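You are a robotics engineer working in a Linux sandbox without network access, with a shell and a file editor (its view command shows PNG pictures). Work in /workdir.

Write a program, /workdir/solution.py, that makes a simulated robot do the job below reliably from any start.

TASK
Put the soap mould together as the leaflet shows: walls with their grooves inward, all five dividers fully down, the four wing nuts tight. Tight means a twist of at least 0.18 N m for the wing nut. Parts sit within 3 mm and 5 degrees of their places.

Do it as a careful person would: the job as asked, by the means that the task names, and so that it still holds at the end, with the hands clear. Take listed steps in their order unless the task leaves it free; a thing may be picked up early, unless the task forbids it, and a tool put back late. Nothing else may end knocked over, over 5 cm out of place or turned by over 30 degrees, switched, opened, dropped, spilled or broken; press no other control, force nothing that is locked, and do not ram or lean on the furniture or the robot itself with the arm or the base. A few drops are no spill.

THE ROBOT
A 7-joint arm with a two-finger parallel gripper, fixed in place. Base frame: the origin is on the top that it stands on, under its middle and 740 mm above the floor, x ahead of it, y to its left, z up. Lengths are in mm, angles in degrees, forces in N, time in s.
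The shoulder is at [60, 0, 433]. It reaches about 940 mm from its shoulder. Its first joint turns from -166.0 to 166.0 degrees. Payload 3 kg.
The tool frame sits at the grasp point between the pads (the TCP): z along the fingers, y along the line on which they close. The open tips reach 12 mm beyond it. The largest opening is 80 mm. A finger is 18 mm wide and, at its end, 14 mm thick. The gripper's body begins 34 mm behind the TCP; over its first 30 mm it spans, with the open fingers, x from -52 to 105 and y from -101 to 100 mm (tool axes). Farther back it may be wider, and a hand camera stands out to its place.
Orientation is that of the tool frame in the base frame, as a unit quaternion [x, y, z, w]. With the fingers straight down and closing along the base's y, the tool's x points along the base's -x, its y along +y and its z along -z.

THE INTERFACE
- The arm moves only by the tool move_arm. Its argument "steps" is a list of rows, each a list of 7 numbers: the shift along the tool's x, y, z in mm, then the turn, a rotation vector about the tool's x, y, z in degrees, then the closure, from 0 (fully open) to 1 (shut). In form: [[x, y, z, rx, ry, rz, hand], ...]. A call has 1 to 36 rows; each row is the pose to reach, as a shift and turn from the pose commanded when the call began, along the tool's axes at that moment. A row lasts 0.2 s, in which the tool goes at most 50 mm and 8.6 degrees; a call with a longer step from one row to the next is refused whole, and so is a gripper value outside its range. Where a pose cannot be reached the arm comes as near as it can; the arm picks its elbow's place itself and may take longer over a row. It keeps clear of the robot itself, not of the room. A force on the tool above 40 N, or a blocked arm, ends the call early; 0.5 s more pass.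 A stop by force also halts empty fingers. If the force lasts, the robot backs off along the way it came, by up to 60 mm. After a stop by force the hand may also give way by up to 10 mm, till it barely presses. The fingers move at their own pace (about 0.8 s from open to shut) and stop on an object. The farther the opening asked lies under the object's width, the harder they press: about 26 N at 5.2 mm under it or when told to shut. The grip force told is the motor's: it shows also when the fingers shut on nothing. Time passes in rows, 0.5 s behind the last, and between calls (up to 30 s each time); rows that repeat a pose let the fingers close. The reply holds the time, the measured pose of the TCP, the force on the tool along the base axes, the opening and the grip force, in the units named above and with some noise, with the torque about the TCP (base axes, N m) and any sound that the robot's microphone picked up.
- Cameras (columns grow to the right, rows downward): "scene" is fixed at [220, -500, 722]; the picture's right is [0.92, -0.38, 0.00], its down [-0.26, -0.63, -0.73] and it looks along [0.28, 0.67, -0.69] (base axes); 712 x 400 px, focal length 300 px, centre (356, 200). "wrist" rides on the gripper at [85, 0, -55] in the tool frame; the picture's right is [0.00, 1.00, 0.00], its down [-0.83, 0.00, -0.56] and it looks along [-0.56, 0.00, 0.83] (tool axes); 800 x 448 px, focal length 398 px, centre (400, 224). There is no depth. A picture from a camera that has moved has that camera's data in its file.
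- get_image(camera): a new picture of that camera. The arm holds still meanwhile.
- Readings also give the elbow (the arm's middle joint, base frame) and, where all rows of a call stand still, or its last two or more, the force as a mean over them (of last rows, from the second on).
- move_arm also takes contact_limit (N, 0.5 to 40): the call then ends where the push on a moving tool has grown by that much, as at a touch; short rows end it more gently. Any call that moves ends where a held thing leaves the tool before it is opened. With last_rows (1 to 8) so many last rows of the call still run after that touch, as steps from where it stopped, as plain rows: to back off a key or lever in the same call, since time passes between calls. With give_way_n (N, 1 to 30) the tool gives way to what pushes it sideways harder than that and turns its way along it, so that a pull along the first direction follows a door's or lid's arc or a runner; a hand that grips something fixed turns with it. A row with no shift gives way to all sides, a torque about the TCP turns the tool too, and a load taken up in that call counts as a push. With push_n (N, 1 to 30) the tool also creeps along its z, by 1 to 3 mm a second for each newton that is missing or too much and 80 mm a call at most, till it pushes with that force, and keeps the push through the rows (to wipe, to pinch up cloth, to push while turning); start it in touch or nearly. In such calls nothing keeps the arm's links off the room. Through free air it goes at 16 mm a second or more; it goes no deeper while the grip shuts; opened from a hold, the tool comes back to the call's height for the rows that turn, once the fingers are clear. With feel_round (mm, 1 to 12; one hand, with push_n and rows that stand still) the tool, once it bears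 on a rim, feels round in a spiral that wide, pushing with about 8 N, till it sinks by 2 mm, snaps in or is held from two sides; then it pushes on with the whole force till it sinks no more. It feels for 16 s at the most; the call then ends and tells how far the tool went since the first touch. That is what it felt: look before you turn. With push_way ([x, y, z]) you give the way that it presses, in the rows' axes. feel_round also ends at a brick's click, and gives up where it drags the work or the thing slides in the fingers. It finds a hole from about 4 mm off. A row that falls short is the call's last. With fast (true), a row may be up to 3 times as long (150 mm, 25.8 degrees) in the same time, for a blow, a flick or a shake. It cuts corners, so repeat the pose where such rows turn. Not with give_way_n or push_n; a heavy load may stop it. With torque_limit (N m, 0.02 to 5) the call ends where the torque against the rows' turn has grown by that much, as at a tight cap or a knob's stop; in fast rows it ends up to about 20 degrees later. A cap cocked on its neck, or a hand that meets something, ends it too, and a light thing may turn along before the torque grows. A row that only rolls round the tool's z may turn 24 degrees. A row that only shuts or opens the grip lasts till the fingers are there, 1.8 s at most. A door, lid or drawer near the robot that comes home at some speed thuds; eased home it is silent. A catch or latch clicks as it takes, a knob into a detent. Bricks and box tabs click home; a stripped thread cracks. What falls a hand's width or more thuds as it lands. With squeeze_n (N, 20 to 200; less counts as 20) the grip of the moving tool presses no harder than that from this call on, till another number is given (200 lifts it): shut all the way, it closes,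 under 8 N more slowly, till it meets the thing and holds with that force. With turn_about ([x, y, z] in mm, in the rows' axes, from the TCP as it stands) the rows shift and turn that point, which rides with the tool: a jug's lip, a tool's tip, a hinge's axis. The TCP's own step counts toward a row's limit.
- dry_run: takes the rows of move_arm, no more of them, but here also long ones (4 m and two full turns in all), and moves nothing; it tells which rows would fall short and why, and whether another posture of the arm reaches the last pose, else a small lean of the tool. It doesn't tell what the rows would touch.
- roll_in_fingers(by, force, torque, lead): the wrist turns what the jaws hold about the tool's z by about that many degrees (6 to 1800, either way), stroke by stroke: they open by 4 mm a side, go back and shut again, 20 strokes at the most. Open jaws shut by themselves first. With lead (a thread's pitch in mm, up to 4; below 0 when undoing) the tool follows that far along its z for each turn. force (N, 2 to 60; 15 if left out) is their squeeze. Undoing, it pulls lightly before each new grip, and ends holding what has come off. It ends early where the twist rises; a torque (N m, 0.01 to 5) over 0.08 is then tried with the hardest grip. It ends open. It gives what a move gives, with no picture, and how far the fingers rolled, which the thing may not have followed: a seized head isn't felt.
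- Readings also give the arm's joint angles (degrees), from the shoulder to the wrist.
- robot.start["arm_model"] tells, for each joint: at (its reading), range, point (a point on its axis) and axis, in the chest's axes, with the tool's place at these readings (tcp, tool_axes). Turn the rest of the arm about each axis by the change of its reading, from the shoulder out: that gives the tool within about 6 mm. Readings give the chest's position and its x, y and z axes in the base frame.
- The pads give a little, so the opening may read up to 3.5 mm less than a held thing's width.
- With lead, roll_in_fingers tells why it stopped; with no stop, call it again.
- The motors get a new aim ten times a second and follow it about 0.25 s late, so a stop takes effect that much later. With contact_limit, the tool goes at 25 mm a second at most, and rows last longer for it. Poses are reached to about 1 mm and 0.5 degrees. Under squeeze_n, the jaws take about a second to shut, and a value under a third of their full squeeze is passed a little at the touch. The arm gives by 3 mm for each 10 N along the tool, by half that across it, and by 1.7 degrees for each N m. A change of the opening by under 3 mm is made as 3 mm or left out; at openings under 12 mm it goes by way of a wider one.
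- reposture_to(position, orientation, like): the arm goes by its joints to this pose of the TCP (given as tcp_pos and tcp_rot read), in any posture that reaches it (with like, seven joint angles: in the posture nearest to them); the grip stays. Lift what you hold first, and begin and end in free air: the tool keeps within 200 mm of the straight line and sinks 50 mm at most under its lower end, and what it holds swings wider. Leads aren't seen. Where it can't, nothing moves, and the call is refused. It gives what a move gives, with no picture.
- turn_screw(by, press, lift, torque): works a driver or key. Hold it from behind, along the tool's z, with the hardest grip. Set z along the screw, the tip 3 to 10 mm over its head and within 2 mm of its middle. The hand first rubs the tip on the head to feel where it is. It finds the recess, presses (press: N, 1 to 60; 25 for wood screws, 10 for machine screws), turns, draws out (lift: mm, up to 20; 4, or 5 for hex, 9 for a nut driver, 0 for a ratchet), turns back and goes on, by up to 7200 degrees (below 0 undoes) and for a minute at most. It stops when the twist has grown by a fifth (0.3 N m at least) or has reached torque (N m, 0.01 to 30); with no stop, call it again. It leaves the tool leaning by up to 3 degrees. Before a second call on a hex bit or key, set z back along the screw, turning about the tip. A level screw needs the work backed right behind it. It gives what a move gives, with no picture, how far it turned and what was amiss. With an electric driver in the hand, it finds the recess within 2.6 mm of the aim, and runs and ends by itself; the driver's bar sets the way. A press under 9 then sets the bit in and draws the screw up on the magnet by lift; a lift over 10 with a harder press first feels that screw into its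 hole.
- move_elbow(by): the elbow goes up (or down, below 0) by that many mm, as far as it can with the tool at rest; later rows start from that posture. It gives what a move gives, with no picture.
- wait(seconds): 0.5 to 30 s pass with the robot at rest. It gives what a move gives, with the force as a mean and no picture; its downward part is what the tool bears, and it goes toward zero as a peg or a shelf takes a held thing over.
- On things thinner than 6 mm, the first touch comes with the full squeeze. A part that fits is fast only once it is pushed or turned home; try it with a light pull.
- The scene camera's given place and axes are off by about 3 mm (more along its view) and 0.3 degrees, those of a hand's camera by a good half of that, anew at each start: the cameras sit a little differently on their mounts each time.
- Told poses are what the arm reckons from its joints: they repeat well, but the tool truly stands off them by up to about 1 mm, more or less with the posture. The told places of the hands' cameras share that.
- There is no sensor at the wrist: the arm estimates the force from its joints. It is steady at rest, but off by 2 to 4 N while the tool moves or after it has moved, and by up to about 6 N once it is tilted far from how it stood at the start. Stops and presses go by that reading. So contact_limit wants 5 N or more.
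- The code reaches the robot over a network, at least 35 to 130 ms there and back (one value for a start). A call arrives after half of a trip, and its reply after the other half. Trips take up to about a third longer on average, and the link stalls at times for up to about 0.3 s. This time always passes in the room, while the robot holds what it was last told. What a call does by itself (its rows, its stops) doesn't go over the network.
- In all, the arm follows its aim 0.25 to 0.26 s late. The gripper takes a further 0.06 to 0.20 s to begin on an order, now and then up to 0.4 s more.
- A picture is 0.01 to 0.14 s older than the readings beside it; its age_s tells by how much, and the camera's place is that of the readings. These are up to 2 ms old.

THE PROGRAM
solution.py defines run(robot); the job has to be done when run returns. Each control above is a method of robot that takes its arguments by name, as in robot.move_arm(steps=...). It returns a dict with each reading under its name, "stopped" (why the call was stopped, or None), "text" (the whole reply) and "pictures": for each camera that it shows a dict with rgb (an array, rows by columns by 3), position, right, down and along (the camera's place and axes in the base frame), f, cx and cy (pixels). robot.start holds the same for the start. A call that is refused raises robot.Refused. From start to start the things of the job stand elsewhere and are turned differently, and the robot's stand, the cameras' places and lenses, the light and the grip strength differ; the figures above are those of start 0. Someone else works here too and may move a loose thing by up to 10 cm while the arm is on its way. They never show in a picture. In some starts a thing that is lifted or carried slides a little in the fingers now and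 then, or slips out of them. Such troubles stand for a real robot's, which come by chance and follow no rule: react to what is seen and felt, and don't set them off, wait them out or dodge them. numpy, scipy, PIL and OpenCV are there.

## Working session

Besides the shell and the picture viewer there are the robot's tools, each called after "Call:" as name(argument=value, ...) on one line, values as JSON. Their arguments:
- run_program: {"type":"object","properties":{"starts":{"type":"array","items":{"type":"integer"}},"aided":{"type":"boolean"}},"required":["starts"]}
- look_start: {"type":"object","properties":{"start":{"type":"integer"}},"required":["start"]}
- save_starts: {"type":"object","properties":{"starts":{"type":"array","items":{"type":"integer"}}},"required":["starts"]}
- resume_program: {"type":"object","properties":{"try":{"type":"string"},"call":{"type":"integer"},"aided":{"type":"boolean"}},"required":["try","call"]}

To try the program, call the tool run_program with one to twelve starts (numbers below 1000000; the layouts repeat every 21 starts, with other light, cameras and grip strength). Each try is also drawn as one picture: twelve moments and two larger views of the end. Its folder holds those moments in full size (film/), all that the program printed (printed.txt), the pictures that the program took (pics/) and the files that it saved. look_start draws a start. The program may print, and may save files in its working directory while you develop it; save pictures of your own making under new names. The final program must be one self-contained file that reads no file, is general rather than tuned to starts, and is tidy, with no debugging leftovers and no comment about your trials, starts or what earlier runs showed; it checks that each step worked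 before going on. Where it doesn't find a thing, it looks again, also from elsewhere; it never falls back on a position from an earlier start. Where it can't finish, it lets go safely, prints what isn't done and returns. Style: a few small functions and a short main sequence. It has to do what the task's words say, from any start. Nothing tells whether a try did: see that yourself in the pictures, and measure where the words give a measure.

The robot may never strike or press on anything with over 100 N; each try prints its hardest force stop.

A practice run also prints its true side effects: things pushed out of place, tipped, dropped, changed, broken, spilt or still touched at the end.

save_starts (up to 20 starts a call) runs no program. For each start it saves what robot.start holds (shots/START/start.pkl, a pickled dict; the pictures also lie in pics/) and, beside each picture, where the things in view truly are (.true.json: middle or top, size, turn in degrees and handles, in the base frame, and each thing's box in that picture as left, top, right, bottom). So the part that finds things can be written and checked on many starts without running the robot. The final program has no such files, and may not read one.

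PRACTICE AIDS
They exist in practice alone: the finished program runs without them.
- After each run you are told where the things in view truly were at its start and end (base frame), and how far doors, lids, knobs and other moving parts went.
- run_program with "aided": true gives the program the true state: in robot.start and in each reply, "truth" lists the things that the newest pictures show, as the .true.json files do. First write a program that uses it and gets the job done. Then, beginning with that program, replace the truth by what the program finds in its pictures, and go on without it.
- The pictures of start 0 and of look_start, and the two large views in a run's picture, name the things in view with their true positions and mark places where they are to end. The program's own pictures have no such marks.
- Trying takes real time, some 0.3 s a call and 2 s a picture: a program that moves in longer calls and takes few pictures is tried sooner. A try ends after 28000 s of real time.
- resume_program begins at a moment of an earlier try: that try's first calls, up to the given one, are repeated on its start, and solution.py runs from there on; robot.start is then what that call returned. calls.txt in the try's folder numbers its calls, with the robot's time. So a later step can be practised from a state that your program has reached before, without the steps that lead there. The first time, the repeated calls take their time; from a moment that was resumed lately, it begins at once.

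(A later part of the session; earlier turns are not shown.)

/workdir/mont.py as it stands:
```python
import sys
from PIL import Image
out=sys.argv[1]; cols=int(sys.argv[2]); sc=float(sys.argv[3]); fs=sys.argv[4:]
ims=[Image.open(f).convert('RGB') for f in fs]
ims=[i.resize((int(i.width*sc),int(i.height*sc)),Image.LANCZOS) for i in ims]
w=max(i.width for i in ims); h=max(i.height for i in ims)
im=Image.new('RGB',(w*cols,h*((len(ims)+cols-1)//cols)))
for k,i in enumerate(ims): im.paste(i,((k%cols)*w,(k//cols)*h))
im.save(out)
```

View /workdir/pics/a.png

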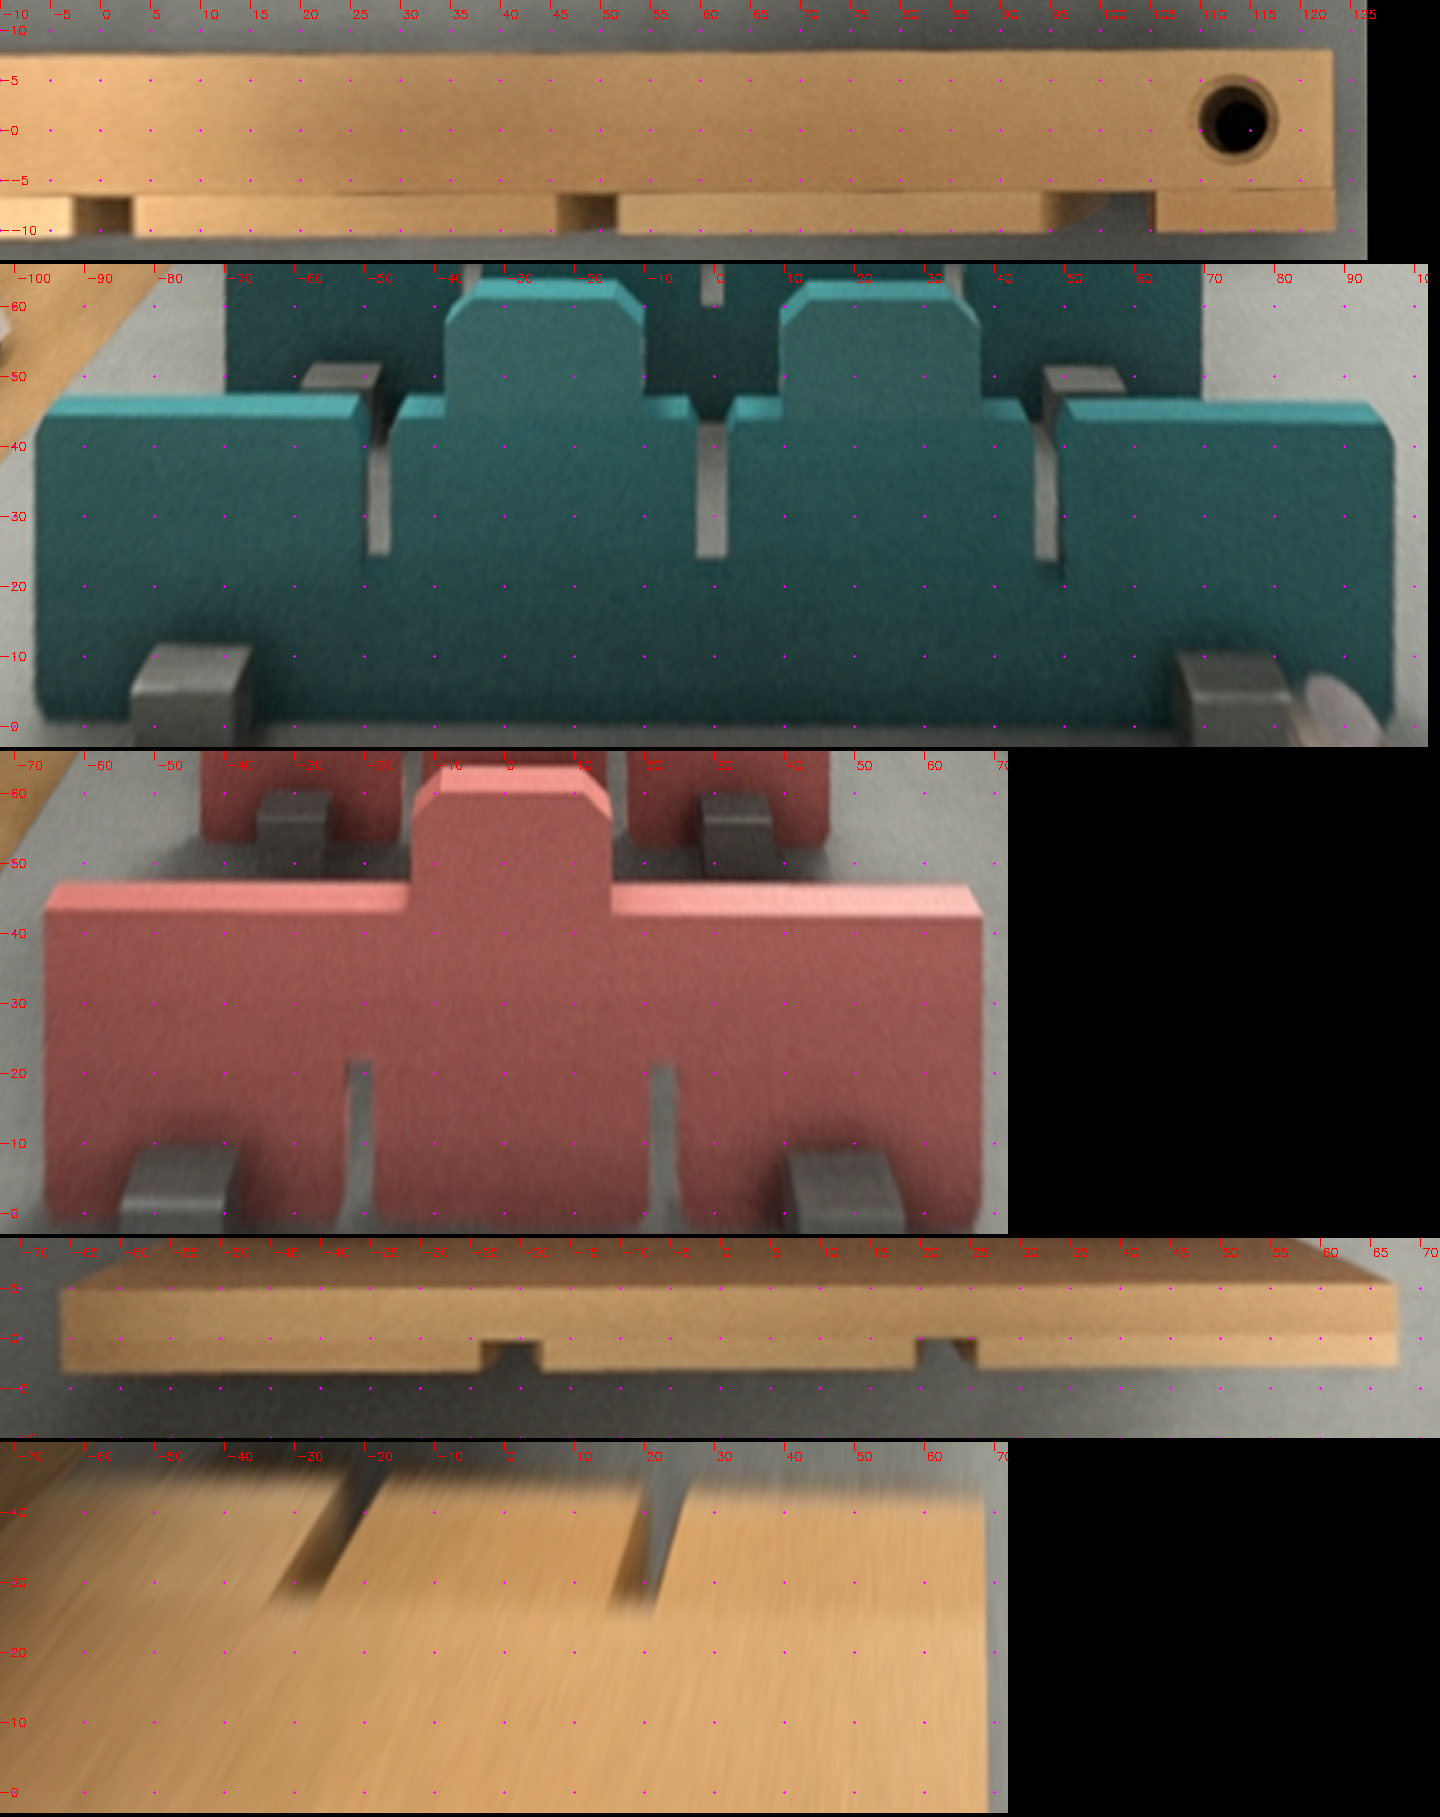

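```bash
cd /workdir; python3 - <<'E'
from PIL import Image
im=Image.new('RGB',(1600,1200))
for k,i in enumerate(range(19,27)):
    a=Image.open(f'geo/{i:02d}.png').crop((325,150,475,300)).resize((400,400),Image.BICUBIC)
    im.paste(a,((k%4)*400,(k//4)*400))
a=Image.open('geo/27.png').crop((120,310,280,448)).resize((464,400),Image.BICUBIC); im.paste(a,(0,800))
a=Image.open('geo/30.png').crop((290,310,510,448)).resize((638,400),Image.BICUBIC); im.paste(a,(470,800))
a=Image.open('geo/32.png').crop((320,310,480,448)).resize((464,400),Image.BICUBIC); im.paste(a,(1120,800))
im.save('pics/a.png')
E
python3 mont.py pics/b.png 2 0.9 geo/{33,34,35,36}.png
```

```text
(no output)
```

View /workdir/pics/a.png

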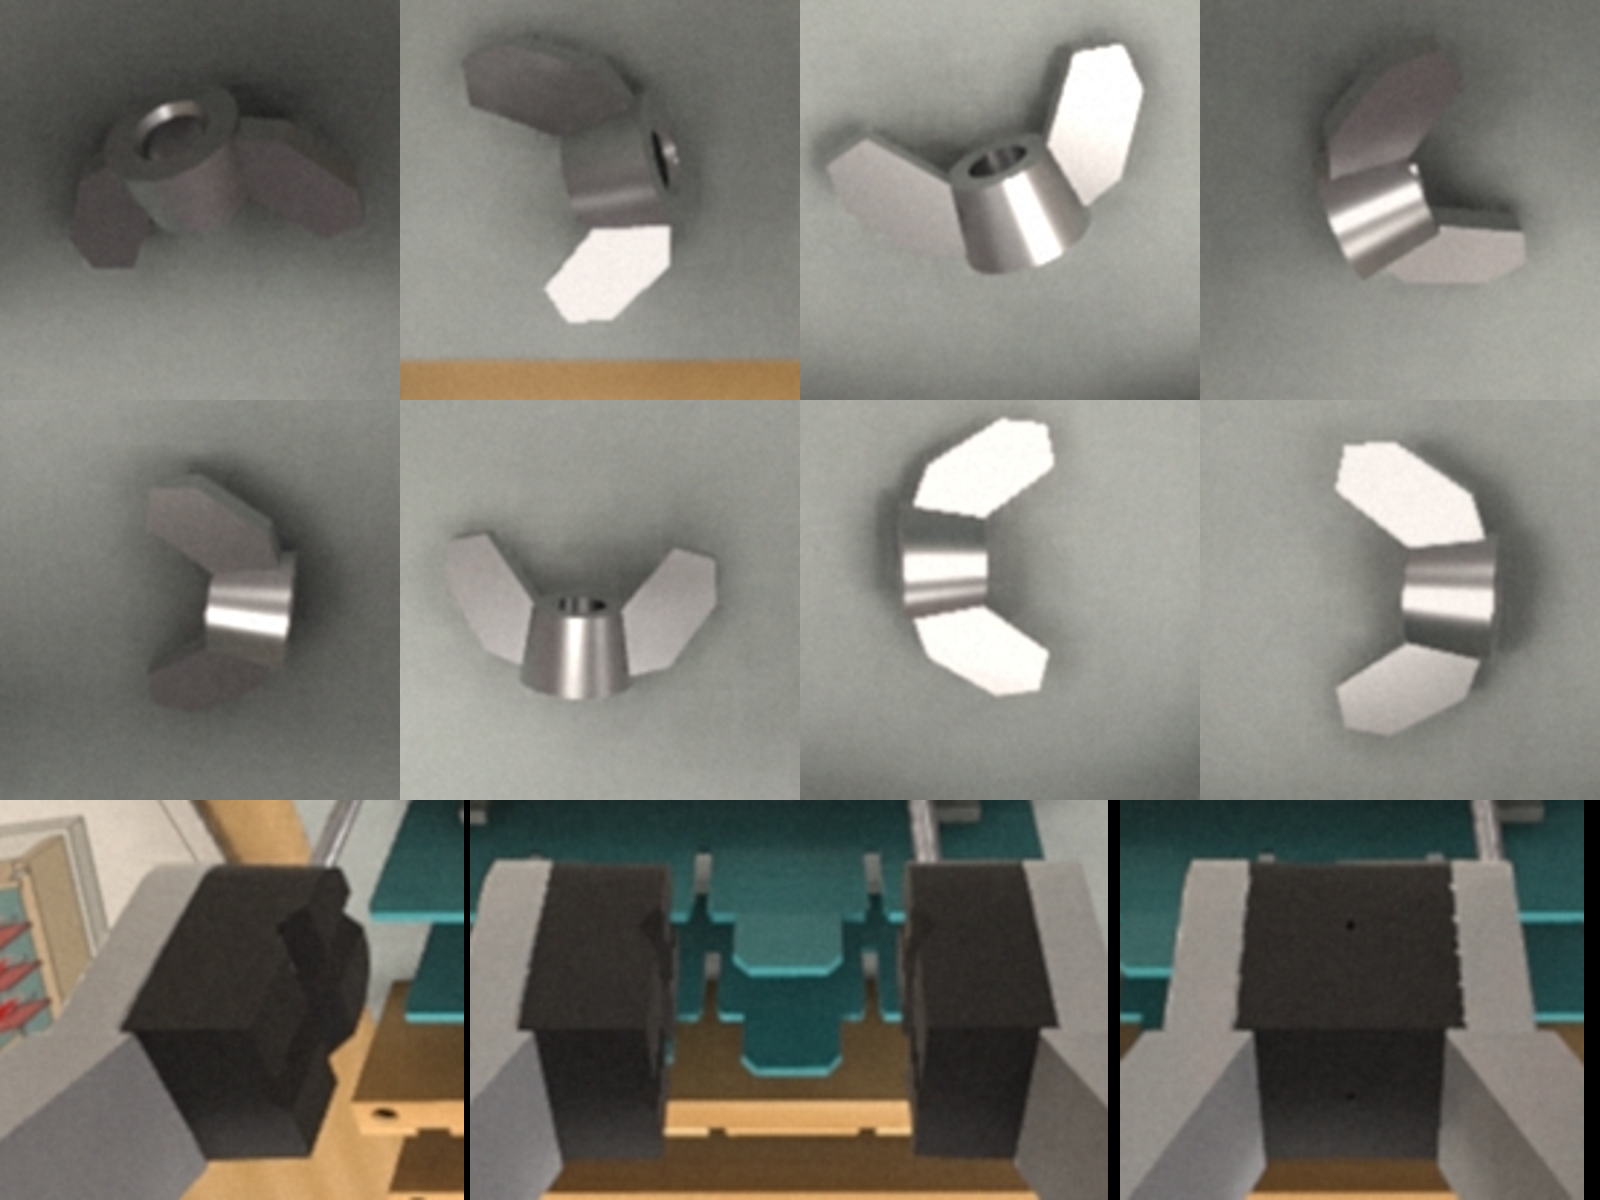

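View /workdir/pics/b.png

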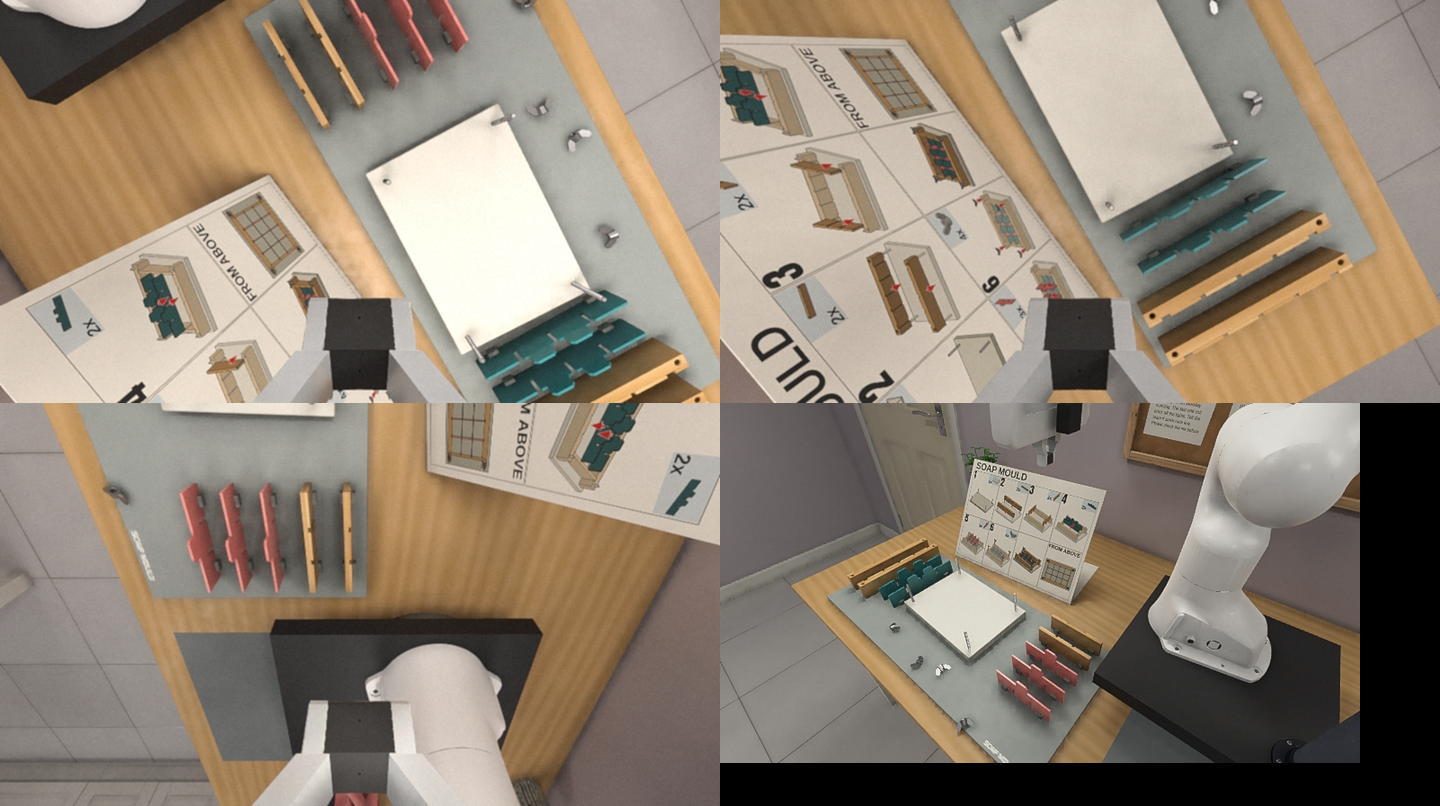

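```bash
mkdir -p /workdir/src; cd /workdir; cat > src/a_geometry.py <<'E'
"""Puts the soap mould together: long walls, end walls, long dividers, cross dividers, wing nuts.

Lengths are in mm and angles in degrees; poses are 4 x 4 matrices in the robot's base frame.
Every part is found and measured by fitting the edges of its model to the hand camera's pictures.
"""
import itertools

import cv2
import numpy as np
from numpy.linalg import inv, norm
from scipy.spatial import ConvexHull
from scipy.spatial.transform import Rotation


class Trouble(Exception):
    """A step did not work."""


# ---------------------------------------------------------------- poses

def shift(x=0.0, y=0.0, z=0.0):
    pose = np.eye(4)
    pose[:3, 3] = x, y, z
    return pose


def turn(x=0.0, y=0.0, z=0.0):
    pose = np.eye(4)
    pose[:3, :3] = Rotation.from_rotvec([x, y, z], degrees=True).as_matrix()
    return pose


def twist(row):
    """The pose for a shift and a rotation vector."""
    return shift(*row[:3]) @ turn(*row[3:6])


def as_row(pose):
    return np.r_[pose[:3, 3], Rotation.from_matrix(pose[:3, :3]).as_rotvec(degrees=True)]


def carry(pose, points):
    return np.asarray(points, float) @ pose[:3, :3].T + pose[:3, 3]


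def heading(pose):
    return np.degrees(np.arctan2(pose[1, 0], pose[0, 0]))


def tilt(pose):
    return np.degrees(np.arccos(np.clip(pose[2, 2], -1, 1)))


def unit(vectors):
    return vectors / np.maximum(norm(vectors, axis=-1, keepdims=True), 1e-9)


# ---------------------------------------------------------------- models

def box(xs, ys, zs):
    return np.array(list(itertools.product(xs, ys, zs)), float)


def ring(x, y, z, radius, count=12):
    angles = np.linspace(0, 2 * np.pi, count + 1)
    return np.c_[x + radius * np.cos(angles), y + radius * np.sin(angles), np.full(count + 1, z)]


def layer(outline, axis, level):
    return np.insert(np.array(outline + outline[:1], float), axis, level, axis=1)


def prism(near, far):
    """The edges of a prism between two closed outlines."""
    return [near, far] + [np.array(pair) for pair in zip(near[:-1], far[:-1])]


class Shape:
    """Edges that a picture may show, convex solids that hide them, and upright round pieces."""

    def __init__(self, lines, solids, rounds=(), spacing=3.0):
        points, tangents = [], []
        for line in lines:
            for a, b in zip(line[:-1], line[1:]):
                count = int(norm(b - a) / spacing + 0.6)
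                points += [a + (b - a) * (k + 0.5) / count for k in range(count)]
                tangents += [unit(b - a)] * count
        self.points, self.tangents = np.array(points).reshape(-1, 3), np.array(tangents).reshape(-1, 3)
        self.faces = [np.unique(ConvexHull(solid).equations.round(5), axis=0) for solid in solids]
        self.corners = np.vstack(solids)
        self.middle = (self.corners.min(0) + self.corners.max(0)) / 2
        self.rounds, self.spacing = rounds, spacing

    def outline(self, eye):
        """Points and tangents on the edges, with the flanks of the round pieces as seen from eye."""
        points, tangents = [self.points], [self.tangents]
        for x, y, (z0, r0), (z1, r1) in self.rounds:
            away = eye[:2] - (x, y)
            reach = (r0 + (r1 - r0) * (eye[2] - z0) / (z1 - z0)) / max(norm(away), 1e-6)
            if abs(reach) >= 1:
                continue
            for side in (-1, 1):
                angle = np.arctan2(away[1], away[0]) + side * np.arccos(reach)
                a, b = (np.array([x + r * np.cos(angle), y + r * np.sin(angle), z]) for z, r in ((z0, r0), (z1, r1)))
                share = np.arange(0.5, (z1 - z0) / self.spacing) * self.spacing / (z1 - z0)
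                points.append(a + share[:, None] * (b - a))
                tangents.append(np.tile(unit(b - a), (len(share), 1)))
        return np.vstack(points), np.vstack(tangents)

    def hides(self, points, eye, skin=0.15):
        """For each point: does the line from it to eye pass through the shape?"""
        hidden = np.zeros(len(points), bool)
        for faces in self.faces:
            depth = points @ faces[:, :3].T + faces[:, 3] + skin
            rate = (eye - points) @ faces[:, :3].T
            cut = -depth / np.where(abs(rate) < 1e-9, 1e-9, rate)
            enter = np.where(rate < -1e-9, cut, 0).max(1).clip(0)
            leave = np.where(rate >= -1e-9, cut, 1).min(1).clip(None, 1)
            hidden |= enter < leave
        return hidden

    def depth(self, points):
        """For each point: about how far it lies outside the shape (below 0: inside)."""
        return np.min([(points @ faces[:, :3].T + faces[:, 3]).max(1) for faces in self.faces], axis=0)


BOARD_TOP, BASE_HEIGHT, WALL_HEIGHT, STUD_HEIGHT, TAB_TOP = 8.0, 15.0, 45.0, 64.0, 61.0
STUD_X, STUD_Y, WALL_Y, END_X, LONG_Y, CROSS_X = 112.0, 74.0, 72.0, 98.5, 21.5, 48.0
STUDS = [(x, y) for x in (STUD_X, -STUD_X) for y in (STUD_Y, -STUD_Y)]


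def base_shape():
    """The origin is the middle of the plate's top."""
    rim = [(-131, -91), (131, -91), (131, 91), (-131, 91)]
    lines = [layer(rim, 2, 0)] + [ring(x, y, STUD_HEIGHT, 2.8, 8) for x, y in STUDS]
    solids = [box((-131, 131), (-91, 91), (-BASE_HEIGHT, 0))]
    solids += [np.vstack([ring(x, y, z, 2.9, 8) for z in (0, STUD_HEIGHT)]) for x, y in STUDS]
    return Shape(lines, solids, [(x, y, (0, 3.0), (STUD_HEIGHT, 3.0)) for x, y in STUDS])


def wall_shape(length, thickness, depth, grooves, holes=()):
    """The origin is under the middle; the grooves, as (x, width), open toward +y."""
    front, floor, end = thickness / 2, thickness / 2 - depth, length / 2

    def plan(flare):
        corners = [(end, front), (end, -front), (-end, -front), (-end, front)]
        for x, width in grooves:
            half = width / 2 + flare
            corners += [(x - half, front), (x - half, floor), (x + half, floor), (x + half, front)]
        return corners

    lines = prism(layer(plan(0), 2, 0), layer(plan(0), 2, WALL_HEIGHT))
    lines[1] = layer(plan(1), 2, WALL_HEIGHT)
    lines += [ring(x, y, z, 4.0, 8) for x, y in holes for z in (0, WALL_HEIGHT)]
    lands = [-end] + [x + side * width / 2 for x, width in grooves for side in (-1, 1)] + [end]
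    solids = [box((-end, end), (-front, floor), (0, WALL_HEIGHT))]
    solids += [box(lands[k:k + 2], (floor - 1, front), (0, WALL_HEIGHT)) for k in range(0, len(lands), 2)]
    return Shape(lines, solids)


def divider_shape(length, tabs, top_slots=(), bottom_slots=()):
    """The origin is under the middle."""
    end, top, half = length / 2, WALL_HEIGHT, WALL_HEIGHT / 2
    lower = [[(x - 2.1, 0), (x - 2.1, half), (x + 2.1, half), (x + 2.1, 0)] for x in bottom_slots]
    upper = [[(x + 2.1, top), (x + 2.1, half), (x - 2.1, half), (x - 2.1, top)] for x in top_slots]
    upper += [[(x + 14, top), (x + 14, TAB_TOP - 4), (x + 10, TAB_TOP), (x - 10, TAB_TOP),
               (x - 14, TAB_TOP - 4), (x - 14, top)] for x in tabs]
    outline = [(-end, top), (-end, 0), *sum(lower, []), (end, 0), (end, top), *sum(sorted(upper, reverse=True), [])]
    solids = [box((-end, end), (-1.5, 1.5), (0, top))]
    solids += [box((x - 14, x + 14), (-1.5, 1.5), (top - 1, TAB_TOP)) for x in tabs]
    return Shape(prism(layer(outline, 1, -1.5), layer(outline, 1, 1.5)), solids)


def nut_shape():
    """The origin is under the boss; the wings spread along x."""
    wing = [(6.6, 2.0), (11.0, 3.5), (16.0, 11.5), (16.0, 15.5), (12.0, 17.0), (5.3, 10.0)]
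    lines = [ring(0, 0, 0, 7.0, 24), ring(0, 0, 10, 5.5, 20), ring(0, 0, 0, 3.8, 14), ring(0, 0, 10, 3.1, 12)]
    solids = [np.vstack([ring(0, 0, 0, 7.0, 16), ring(0, 0, 10, 5.5, 16)])]
    for side in (-1, 1):
        faces = [layer([(side * x, z) for x, z in wing], 1, y) for y in (-1.5, 1.5)]
        lines += prism(*faces)
        solids.append(np.vstack(faces))
    return Shape(lines, solids, [(0, 0, (0, 7.0), (10, 5.5))], spacing=1.5)


def finger_shape(side):
    """In the tool's axes, from the face of the pad."""
    def slab(x, ys, zs):
        return box((-x, x), side * np.array(ys), zs)
    lines = [np.array([(8.7, side * y, z) for y, z in ((1, 12), (7.5, 12), (7.5, -6), (1, -6))]),
             np.array([(-8.7, side * y, -6) for y in (1, 7.5)])]
    stem = np.vstack([slab(9, (7.5, 14), (-6,)), slab(10.5, (7.5, 26), (-34,))])
    return Shape(lines, [slab(8.7, (0, 14), (-6, 12)), stem], spacing=1.0)


BASE = base_shape()
LONG_WALL = wall_shape(244, 18, 4, [(-END_X, 9), (-CROSS_X, 4), (0, 4), (CROSS_X, 4), (END_X, 9)],
                       [(x, WALL_Y - STUD_Y) for x in (-STUD_X, STUD_X)])
END_WALL = wall_shape(132, 8, 3, [(-LONG_Y, 4), (LONG_Y, 4)])
LONG_DIVIDER = divider_shape(194, (-24, 24), top_slots=(-CROSS_X, 0, CROSS_X))
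CROSS_DIVIDER = divider_shape(132, (0,), bottom_slots=(-LONG_Y, LONG_Y))
NUT = nut_shape()
FINGERS = {side: finger_shape(side) for side in (-1, 1)}


class Thing:
    """A shape at a pose."""

    def __init__(self, shape, pose):
        self.shape, self.pose = shape, pose

    @property
    def middle(self):
        return carry(self.pose, self.shape.middle)


E
cat > dev.py <<'E'
import pickle,sys,time,json,glob,os,importlib
import numpy as np,cv2
np.set_printoptions(precision=2,suppress=True,linewidth=170)
src=''.join(open(f).read() for f in sorted(glob.glob('/workdir/src/*.py')))
open('/workdir/mould.py','w').write(src)
sys.path.insert(0,'/workdir')
import mould as M
from mould import *
def overlay(view,things,sc=2,crop=None,others=()):
    im=cv2.resize(view.rgb.astype(np.uint8)[...,::-1],None,fx=sc,fy=sc,interpolation=cv2.INTER_CUBIC)
    allpx=[]
    for t in things:
        pts,px,nm=view.edges(t,[o for o in list(things)+list(others) if o is not t])
        allpx.append(px)
        for p in px: cv2.circle(im,tuple(((p+.5)*sc*8-4).round().astype(int)),6,(0,255,0),-1,cv2.LINE_AA,3)
    if crop:
        c=(np.vstack(allpx).mean(0)*sc).astype(int) if len(np.vstack(allpx)) else np.array([400,224])*sc
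        im=cv2.getRectSubPix(im,(crop,crop),(float(c[0]),float(c[1])))
    return im
def sheet(ims,cols,name='/workdir/pics/a.png'):
    h=max(i.shape[0] for i in ims); w=max(i.shape[1] for i in ims)
    out=np.zeros((h*((len(ims)+cols-1)//cols),w*cols,3),np.uint8)
    for k,i in enumerate(ims): out[(k//cols)*h:(k//cols)*h+i.shape[0],(k%cols)*w:(k%cols)*w+i.shape[1]]=i
    cv2.imwrite(name,out)
E
python3 - <<'E'
import pickle,numpy as np
from scipy.spatial.transform import Rotation as R
S=pickle.load(open('/workdir/geo.pkl','rb'))
o=[]
for t,r in S[:-1]:
    p=r['pictures']['wrist']; Rt=R.from_quat(r['tcp_rot']).as_matrix()
    o.append(np.r_[Rt.T@(p['position']-r['tcp_pos']),Rt.T@p['along'],Rt.T@p['right']])
print(np.mean(o,0).round(4),np.std(o,0).round(4))
for s in range(0,39,4):
    r=pickle.load(open(f'/workdir/shots/{s}/start.pkl','rb'));p=r['pictures']['wrist']; Rt=R.from_quat(r['tcp_rot']).as_matrix()
    print(np.r_[Rt.T@(p['position']-r['tcp_pos']),Rt.T@p['along'],Rt.T@p['right']].round(3),p['f'],r['opening'])
E
```

```text
[ 8.47212e+01 -8.22000e-02 -5.54866e+01 -5.62700e-01  3.00000e-04
  8.26700e-01  6.00000e-04  1.00000e+00  0.00000e+00] [9.791e-01 8.342e-01 2.829e-01 1.000e-03 1.000e-03 7.000e-04 7.000e-04
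 0.000e+00 9.000e-04]
[ 8.40e+01 -8.00e-01 -5.57e+01 -5.62e-01 -1.00e-03  8.27e-01 -1.00e-03
  1.00e+00  0.00e+00] 397.8 79.9
[ 8.47e+01 -9.00e-01 -5.55e+01 -5.62e-01  1.00e-03  8.27e-01  2.00e-03
  1.00e+00  0.00e+00] 397.8 80.1
[ 8.39e+01 -2.00e-01 -5.52e+01 -5.63e-01  0.00e+00  8.26e-01  1.00e-03
  1.00e+00  0.00e+00] 397.8 79.9
[ 8.42e+01  7.00e-01 -5.55e+01 -5.63e-01  0.00e+00  8.26e-01 -1.00e-03
  1.00e+00 -1.00e-03] 397.8 80.0
[ 85.3     0.7   -55.3    -0.562  -0.      0.827  -0.      1.      0.   ] 397.8 79.9
[ 8.53e+01  1.00e+00 -5.56e+01 -5.63e-01  1.00e-03  8.27e-01  1.00e-03
  1.00e+00 -0.00e+00] 397.8 80.1
[ 8.38e+01  6.00e-01 -5.52e+01 -5.64e-01  2.00e-03  8.26e-01  1.00e-03
  1.00e+00 -2.00e-03] 397.8 80.0
[ 83.8     0.5   -55.2    -0.562   0.      0.827  -0.      1.     -0.   ] 397.8 79.9
[ 8.6389e+01 -2.6200e-01 -5.5473e+01 -5.6100e-01  1.0000e-03  8.2800e-01
  0.0000e+00  1.0000e+00 -1.0000e-03] 397.8 79.9
[ 8.44e+01  0.00e+00 -5.51e+01 -5.62e-01 -0.00e+00  8.27e-01  0.00e+00
  1.00e+00  1.00e-03] 397.8 80.0
```

```bash
cd /workdir; python3 - <<'E'
import pickle,numpy as np
np.set_printoptions(precision=2,suppress=True,linewidth=170)
from scipy.spatial.transform import Rotation as R
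S=pickle.load(open('/workdir/geo.pkl','rb'))
for i,(t,r) in enumerate(S[:-1]):
    p=r['pictures']['wrist']; Rt=R.from_quat(r['tcp_rot']).as_matrix()
    Rc=np.array([p['right'],p['down'],p['along']]).T
    a=np.radians(34.2); N=np.array([[0,1,0],[-np.cos(a),0,-np.sin(a)],[-np.sin(a),0,np.cos(a)]]).T
    Rt2=Rc@N.T
    d=Rt2.T@(p['position']-r['tcp_pos'])-[85,0,-55.3]
    if i<27 or i>32: print(i,np.array(r['tcp_pos']).round(),round(np.degrees(np.arctan2(-Rt[1,0],-Rt[0,0]))),'tool',d,'world',Rt2@d,'rot',R.from_matrix(Rt.T@Rt2).as_rotvec(degrees=True))
for s in range(0,39,3):
    if s==27: continue
    r=pickle.load(open(f'/workdir/shots/{s}/start.pkl','rb'));p=r['pictures']['wrist']; 
    print(s,r['tcp_pos'],np.array(p['position'])-r['tcp_pos'], np.array(r['arm_model']['tcp'])+r['chest position']-r['tcp_pos'])
E
```

```text
0 [470. 196. 231.] 0 tool [-0.95 -0.4  -0.88] world [ 1.14 -0.41  0.6 ] rot [-0.02 -0.12 -0.03]
1 [500. 164. 231.] 90 tool [ 0.3  -1.58 -0.01] world [ 1.57 -0.3   0.09] rot [ 0.05 -0.04 -0.01]
2 [531. 195. 231.] -180 tool [ 1.51  0.22 -0.11] world [ 1.42 -0.22  0.5 ] rot [-0.03  0.06 -0.05]
3 [500. 226. 231.] -90 tool [-0.01  1.43 -0.1 ] world [ 1.43 -0.03  0.09] rot [-0.04  0.03 -0.05]
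4 [457. 238. 183.] -45 tool [-0.86  1.19 -0.2 ] world [1.45 0.23 0.21] rot [-0.06 -0.05 -0.07]
5 [457. 152. 183.] 45 tool [-1.06 -1.05 -0.49] world [1.49 0.   0.49] rot [-0.02 -0.13 -0.06]
6 [543. 152. 183.] 135 tool [ 1.38 -0.8  -0.24] world [ 1.54 -0.42  0.24] rot [ 0.11 -0.05  0.02]
7 [634. 267. 110.] 0 tool [-1.31  0.01 -0.5 ] world [1.38 0.01 0.27] rot [-0.   -0.01 -0.03]
8 [386. 279. 112.] 90 tool [ 0.25 -1.4  -0.42] world [ 1.4  -0.25  0.42] rot [ 0.08 -0.03 -0.06]
9 [718. 295.  94.] 19 tool [-0.91 -0.55 -0.83] world [ 1.27 -0.19  0.43] rot [ 0.02  0.03 -0.  ]
10 [719. 294.  95.] 19 tool [-1.02 -0.61 -0.59] world [ 1.29 -0.25  0.16] rot [ 0.02 -0.01  0.04]
11 [722. 284.  96.] 18 tool [-1.04 -0.92 -0.55] world [ 1.38 -0.56  0.1 ] rot [ 0.   -0.09 -0.09]
12 [770. 267.  98.] -90 tool [-0.27  1.35 -0.21] world [ 1.35 -0.3   0.15] rot [-0.01  0.11 -0.01]
13 [770. 194.  98.] 90 tool [ 0.42 -1.31 -0.36] world [ 1.31 -0.35  0.43] rot [ 0.02 -0.02 -0.06]
14 [648. 225. 123.] 0 tool [-1.63 -0.36  0.14] world [ 1.63 -0.36  0.14] rot [ 0.07 -0.04 -0.01]
15 [689. 225. 134.] -180 tool [1.33 0.12 0.01] world [ 1.33 -0.12 -0.  ] rot [0.06 0.02 0.01]
16 [246. 311. 116.] -90 tool [-0.32  1.35 -0.15] world [ 1.35 -0.32  0.15] rot [-0.04 -0.07  0.04]
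17 [243. 138. 119.] -90 tool [0.08 1.51 0.03] world [1.51 0.09 0.01] rot [-0.06  0.05  0.03]
18 [245. 120. 126.] -154 tool [0.98 0.37 0.13] world [1.05 0.12 0.06] rot [-0.02 -0.01 -0.11]
19 [502. 379.  51.] 0 tool [-1.73 -0.03 -0.39] world [ 1.73 -0.02  0.4 ] rot [-0.03 -0.02  0.02]
20 [479. 402.  51.] 90 tool [ 0.26 -1.41  0.12] world [ 1.41 -0.25 -0.12] rot [ 0.09 -0.05  0.04]
21 [455. 379.  50.] 180 tool [ 1.4   0.15 -0.05] world [ 1.4  -0.15  0.05] rot [ 0.06  0.02 -0.06]
22 [478. 356.  50.] -90 tool [-0.32  1.66 -0.18] world [ 1.66 -0.32  0.18] rot [-0.03  0.   -0.04]
23 [630. 354.  60.] 0 tool [-1.13 -0.19 -0.25] world [ 1.15 -0.19  0.06] rot [ 0.07 -0.08 -0.01]
24 [608. 376.  59.] 90 tool [ 0.44 -1.26 -0.08] world [ 1.26 -0.43  0.15] rot [ 0.11 -0.03 -0.03]
25 [584. 354.  59.] -180 tool [1.59 0.28 0.04] world [ 1.58 -0.28  0.23] rot [ 0.09  0.02 -0.05]
26 [647. 355.  38.] 0 tool [-0.89 -0.21 -0.71] world [ 1.13 -0.2   0.18] rot [-0.03  0.02  0.02]
33 [420. 100. 380.] -30 tool [-0.77  0.67 -0.74] world [1.23 0.06 0.25] rot [-0.06 -0.12 -0.12]
34 [620. 100. 380.] -30 tool [-0.88  0.71 -0.62] world [1.28 0.08 0.09] rot [ 0.01 -0.02 -0.06]
35 [350. 100. 400.] 180 tool [1.44 0.04 0.31] world [ 1.44 -0.05 -0.32] rot [ 0.01  0.06 -0.03]
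0 [514.7, 157.1, 308.3] [-84.   -0.8  55.7] [-0.2  0.   0.4]
3 [493.1, -189.8, 301.3] [-83.9   0.   55.3] [ 0.  -0.2  0.2]
6 [362.9, 354.1, 356.5] [-85.6  -1.1  55.2] [ 0.1 -0.1  0.1]
9 [421.4, 240.6, 359.2] [-86.5  -0.4  55.4] [ 0.   0.  -0.1]
12 [453.7, -171.9, 339.8] [-84.2   0.7  55.5] [-0.2  0.1  0.2]
15 [196.1, -431.1, 301.1] [-85.5  -1.4  55.4] [ 0.   0.  -0.1]
18 [512.1, -72.1, 357.4] [-85.5   1.3  55.2] [0.1 0.2 0.1]
21 [422.9, -238.3, 345.7] [-83.8  -0.2  55. ] [ 0.1 -0.1 -0.1]
24 [425.8, -232.2, 261.8] [-83.8   0.6  55.2] [-0.1  0.1 -0.1]
30 [460.4, -0.3, 331.9] [-86.3  -0.1  55.3] [0.1 0.1 0.1]
33 [503.6, 244.6, 264.2] [-85.9  -0.7  55.5] [-0.   0.3  0.1]
36 [40.1, -556.4, 312.2] [-84.4   0.   55.1] [-0.4  0.1  0.2]
```

```bash
cd /workdir; cat > src/b_vision.py <<'E'
# ---------------------------------------------------------------- pictures and edge fitting

def camera_pose(picture):
    pose = shift(*picture["position"])
    axes = np.array([picture["right"], picture["down"], picture["along"]]).T
    pose[:3, :3] = Rotation.from_matrix(axes).as_matrix()
    return pose


class View:
    """One picture, with the pose of the tool and of the camera on it."""

    def __init__(self, picture, tool, mount, opening):
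        self.rgb = picture["rgb"].astype(np.float32)
        self.smooth = cv2.GaussianBlur(self.rgb, (0, 0), 0.7)
        self.focal, self.centre = picture["f"], np.array([picture["cx"], picture["cy"]]) - 0.5
        self.size = np.array(self.rgb.shape[1::-1])
        self.tool, self.mount = tool, mount
        self.fingers = [Thing(FINGERS[side], tool @ shift(y=side * opening / 2)) for side in (-1, 1)]

    @property
    def camera(self):
        return self.tool @ self.mount

    def project(self, points):
        local = carry(inv(self.camera), points)
        depth = np.where(local[..., 2:] > 1, local[..., 2:], 1e-3)
        return self.focal * local[..., :2] / depth + self.centre

    def rays(self, pixels):
        flat = (np.asarray(pixels, float) - self.centre) / self.focal
        return unit(np.concatenate([flat, np.ones_like(flat[..., :1])], -1)) @ self.camera[:3, :3].T

    def on_level(self, pixels, height):
        rays, eye = self.rays(pixels), self.camera[:3, 3]
        return eye + rays * (height - eye[2]) / np.minimum(rays[..., 2:], -1e-3)

    def inside(self, pixels, margin=4):
        return ((pixels > margin) & (pixels < self.size - 1 - margin)).all(-1)

    def sample(self, pixels, image=None):
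        image = self.smooth if image is None else image
        flat = pixels.reshape(len(pixels), -1, 2).astype(np.float32)
        values = cv2.remap(image, flat, None, cv2.INTER_LINEAR, borderMode=cv2.BORDER_REPLICATE)
        return values.reshape(pixels.shape[:-1] + image.shape[2:])

    def clear(self, points, others, skin=-1.0):
        """For each point: is it in the picture, with no finger or other thing before it?"""
        seen = self.inside(self.project(points))
        for other in others:
            back = inv(other.pose)
            seen[seen] = ~other.shape.hides(carry(back, points[seen]), carry(back, self.camera[:3, 3]), skin)
        return seen

    def edges(self, thing, others=()):
        """The thing's visible edge points: in its own frame, as pixels, and their normals in the picture."""
        eye = carry(inv(thing.pose), self.camera[:3, 3])
        points, tangents = thing.shape.outline(eye)
        placed = carry(thing.pose, points)
        pixels = self.project(placed)
        along = self.project(carry(thing.pose, points + tangents * 0.1)) - pixels
        seen = ~thing.shape.hides(points, eye) & (norm(np.cross(unit(points - eye), tangents), axis=1) > 0.2)
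        seen[seen] = self.clear(placed[seen], [f for f in self.fingers if f is not thing])
        seen[seen] = self.clear(placed[seen], others, skin=0.4)
        along = unit(along[seen])
        return points[seen], pixels[seen], np.c_[-along[:, 1], along[:, 0]]

    def contrast(self, pixels, normals, reach):
        """Offsets along the normals, and how sharp a step the picture has there (0 to 1)."""
        offsets = np.arange(-reach - 4, reach + 4.1, 0.5)
        tangents = np.c_[normals[:, 1], -normals[:, 0]]
        grid = (pixels[:, None, None] + offsets[None, :, None, None] * normals[:, None, None]
                + np.array([-1.5, 0, 1.5])[None, None, :, None] * tangents[:, None, None])
        colours = self.sample(grid).mean(2)
        slope = colours[:, 2:] - colours[:, :-2]
        sharp = norm(slope[:, 6:-6] - (slope[:, :-12] + slope[:, 12:]) / 2, axis=2)
        steep = norm(slope[:, 6:-6], axis=2)
        level = 1.5 + 0.025 * norm(colours[:, 7:-7], axis=2)
        step = np.minimum(steep, sharp)
        return offsets[7:-7], steep, step ** 2 / (step ** 2 + level ** 2)

    def match(self, pixels, normals, reach):
        """For each edge point the likeliest step in the picture: its offset and its weight."""
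        offsets, steep, quality = self.contrast(pixels, normals, reach + 0.5)
        peak = (steep[:, 1:-1] >= steep[:, :-2]) & (steep[:, 1:-1] > steep[:, 2:])
        worth = peak * quality[:, 1:-1] * np.exp(-(offsets[1:-1] / reach) ** 2)
        rows, best = np.arange(len(pixels)), worth.argmax(1) + 1
        before, at, after = (steep[rows, best + k] for k in (-1, 0, 1))
        fine = (0.25 * (after - before) / np.maximum(2 * at - before - after, 1e-6)).clip(-0.25, 0.25)
        return offsets[best] + fine, quality[rows, best] * peak.any(1)


def slopes(view, pose, points, normals):
    """How far edge points move along their normals for small shifts and turns of their own frame."""
    relative = inv(view.camera) @ pose
    local = carry(relative, points)
    pull = np.c_[normals, -(normals * local[:, :2]).sum(1) / local[:, 2]] * view.focal / local[:, 2:]
    own = pull @ relative[:3, :3]
    return np.c_[own, np.radians(np.cross(points, own))]


def observe(view, thing, others, reach):
    """Edge points with their normals, the offsets to the picture's edges and robust weights."""
    points, pixels, normals = view.edges(thing, others)
    if not len(points):
        return points, normals, np.zeros(0), np.zeros(0)
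    offsets, quality = view.match(pixels, normals, reach)
    return points, normals, offsets, quality / (1 + (offsets / (0.45 * reach)) ** 2)


def fit(thing, views, slack, others=(), reaches=(6, 4, 3, 2, 1.5, 1.5)):
    """Moves the thing onto the pictures' edges; slack is the doubt in its six own coordinates."""
    first, stiffness = thing.pose, 1 / np.square(np.array(slack, float) + 1e-4)
    for reach in reaches:
        matrix, right = np.diag(stiffness), -stiffness * as_row(inv(first) @ thing.pose)
        for view in views:
            points, normals, offsets, weights = observe(view, thing, others, reach)
            rows = slopes(view, thing.pose, points, normals)
            matrix, right = matrix + rows.T @ (rows * weights[:, None]), right + rows.T @ (weights * offsets)
        thing.pose = thing.pose @ twist(np.linalg.solve(matrix, right))
    return support(thing, views, others)


def support(thing, views, others=(), reach=1.5):
    """The share of the thing's visible edges that the pictures bear out."""
    weights = np.concatenate([observe(view, thing, others, reach)[3] for view in views])
    return weights.sum() / (len(weights) + 10)


E
python3 - <<'E'
from dev import *
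MOUNT=shift(85,0,-55.3)@turn(y=-34.2)@turn(z=90)
print(MOUNT)
for s in range(0,39,2):
    r=pickle.load(open(f'shots/{s}/start.pkl','rb'));p=r['pictures']['wrist']
    v=View(p,np.eye(4),MOUNT,r['opening'])
    res=[]
    for f in v.fingers:
        p0=f.pose.copy(); sc=fit(f,[v],(3,3,3,0,0,0),reaches=(10,8,6,4,3,2,1.5)); res+=[v.project(f.pose[:3,3])-v.project(p0[:3,3]),round(sc,2)]
    print(s,res)
    if s==0: sheet([overlay(v,v.fingers,2)[600:]],1)
E
```

```text
[[  0.    -0.83  -0.56  85.  ]
 [  1.     0.     0.     0.  ]
 [  0.    -0.56   0.83 -55.3 ]
 [  0.     0.     0.     1.  ]]
0 [array([5.54, 0.69]), np.float64(0.28), array([6.06, 3.01]), np.float64(0.23)]
2 [array([-3.  , -2.68]), np.float64(0.59), array([-3.35, -3.47]), np.float64(0.31)]
4 [array([-8.79, -2.04]), np.float64(0.52), array([4.43, 2.08]), np.float64(0.22)]
6 [array([-8.74,  2.36]), np.float64(0.53), array([12.9 ,  3.81]), np.float64(0.32)]
8 [array([-6.12,  4.34]), np.float64(0.49), array([12.65,  4.31]), np.float64(0.5)]
10 [array([-15.77,  -1.91]), np.float64(0.52), array([16.18, -0.26]), np.float64(0.52)]
12 [array([-2.72,  6.83]), np.float64(0.38), array([3.41, 6.42]), np.float64(0.28)]
14 [array([-6.41,  5.39]), np.float64(0.47), array([10.72,  6.03]), np.float64(0.6)]
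16 [array([-8.96,  7.62]), np.float64(0.45), array([10.88,  7.78]), np.float64(0.49)]
18 [array([-7.66,  0.06]), np.float64(0.21), array([-11.37,  -0.71]), np.float64(0.45)]
20 [array([-1.01,  4.31]), np.float64(0.54), array([2.34, 1.2 ]), np.float64(0.52)]
22 [array([-10.15,   3.19]), np.float64(0.44), array([-0.75,  4.3 ]), np.float64(0.26)]
24 [array([-10.19,  -0.17]), np.float64(0.45), array([13.16,  1.11]), np.float64(0.49)]
26 [array([-10.82,  -1.77]), np.float64(0.53), array([ 3.89, -2.45]), np.float64(0.29)]
28 [array([-1.81,  4.24]), np.float64(0.32), array([16.  ,  7.92]), np.float64(0.49)]
30 [array([-7.25,  2.14]), np.float64(0.48), array([10.68,  3.2 ]), np.float64(0.61)]
32 [array([-7.9 ,  0.36]), np.float64(0.47), array([0.55, 4.99]), np.float64(0.54)]
34 [array([-8.88, -0.75]), np.float64(0.41), array([ 9.32, -2.64]), np.float64(0.52)]
36 [array([-4.93,  1.48]), np.float64(0.24), array([8.58, 0.43]), np.float64(0.46)]
38 [array([-7.28,  0.46]), np.float64(0.52), array([9.41, 1.64]), np.float64(0.24)]
```

View /workdir/pics/a.png

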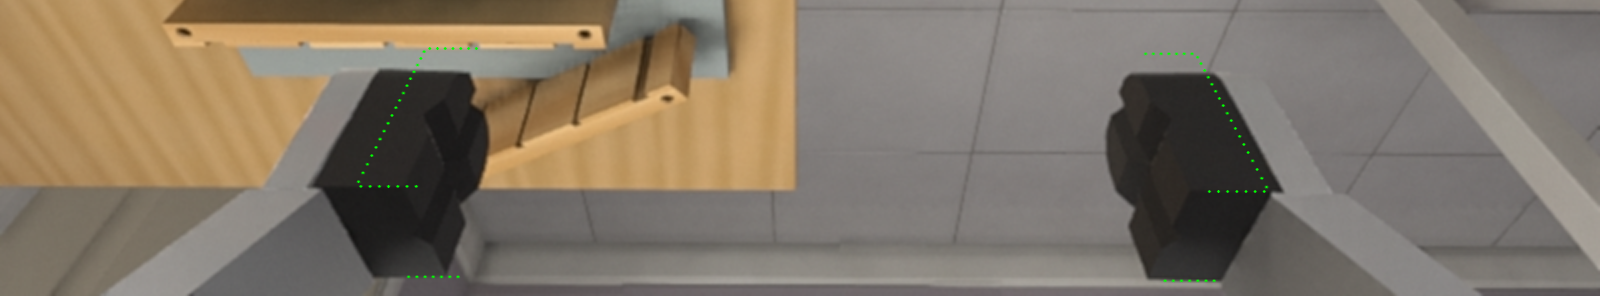

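```bash
cd /workdir; python3 - <<'E'
from dev import *
ims=[pickle.load(open(f'shots/{s}/start.pkl','rb'))['pictures']['wrist']['rgb'] for s in range(39) if s!=27]
G=[cv2.cvtColor(i,cv2.COLOR_RGB2GRAY).astype('f') for i in ims]
G=[np.log(g+10) for g in G]
out=[]
for g in G:
    o=[]
    for x0,x1 in ((140,200),(600,660)):
        t=G[0][370:425,x0:x1]; r=cv2.matchTemplate(g[355:440,x0-15:x1+15],t,cv2.TM_CCOEFF_NORMED); y,x=np.unravel_index(r.argmax(),r.shape); o+=[x-15,y-15]
    out.append(o)
out=np.array(out); print(out.T, out.mean(0),out.std(0))
S=pickle.load(open('geo.pkl','rb'))
def crop(im,x0,x1):
    c=cv2.resize(im[320:448,x0:x1,::-1],None,fx=6,fy=6,interpolation=cv2.INTER_CUBIC); c=(255*(c/255.)**0.6).astype(np.uint8)
    for x in range(x0,x1,10):
        for y in range(320,448,10): cv2.circle(c,((x-x0)*6+3,(y-320)*6+3),1,(0,0,255),-1)
    return c
sheet([crop(S[27][1]['pictures']['wrist']['rgb'],130,260),crop(S[32][1]['pictures']['wrist']['rgb'],330,470)],2)
E
```

```text
[[  0  15  12  15  12  12   6   2   9  -3   8   5  13   4  10   8   7   2   4  -1  15   5   3  15  12  14  14  -1  11  11   5  15  15  15  -3   6  13  15]
 [  0 -15  -3  -6 -15 -10   2  -9   4   3  -8  -4   6   2   4   1   7  -5  -6  -2   4   2   3   0  -5   7  -8   4   1   0  -3 -14  -7 -14  -5  -4  -7  -9]
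 [  0  -6  -1   4  -2 -14   1   8   0 -12  -5  -3   5   5  -3 -14  -1  -4 -15  -2 -10  -5   9   1  -9   9  -4  -3   3  -5  -7 -15  -2 -12 -15 -10 -13  -2]
 [  0 -13  -6  -8 -13 -14  -1  -4   1   4  -9  -7   4  -1   3   0   5  -5 -15  -4   0   0   2   0  -8   5 -11   1  -2  -1  -5 -15  -7 -15   0  -6  -9  -7]] [ 8.42 -2.87 -3.92 -4.24] [5.68 6.17 6.81 5.94]
```

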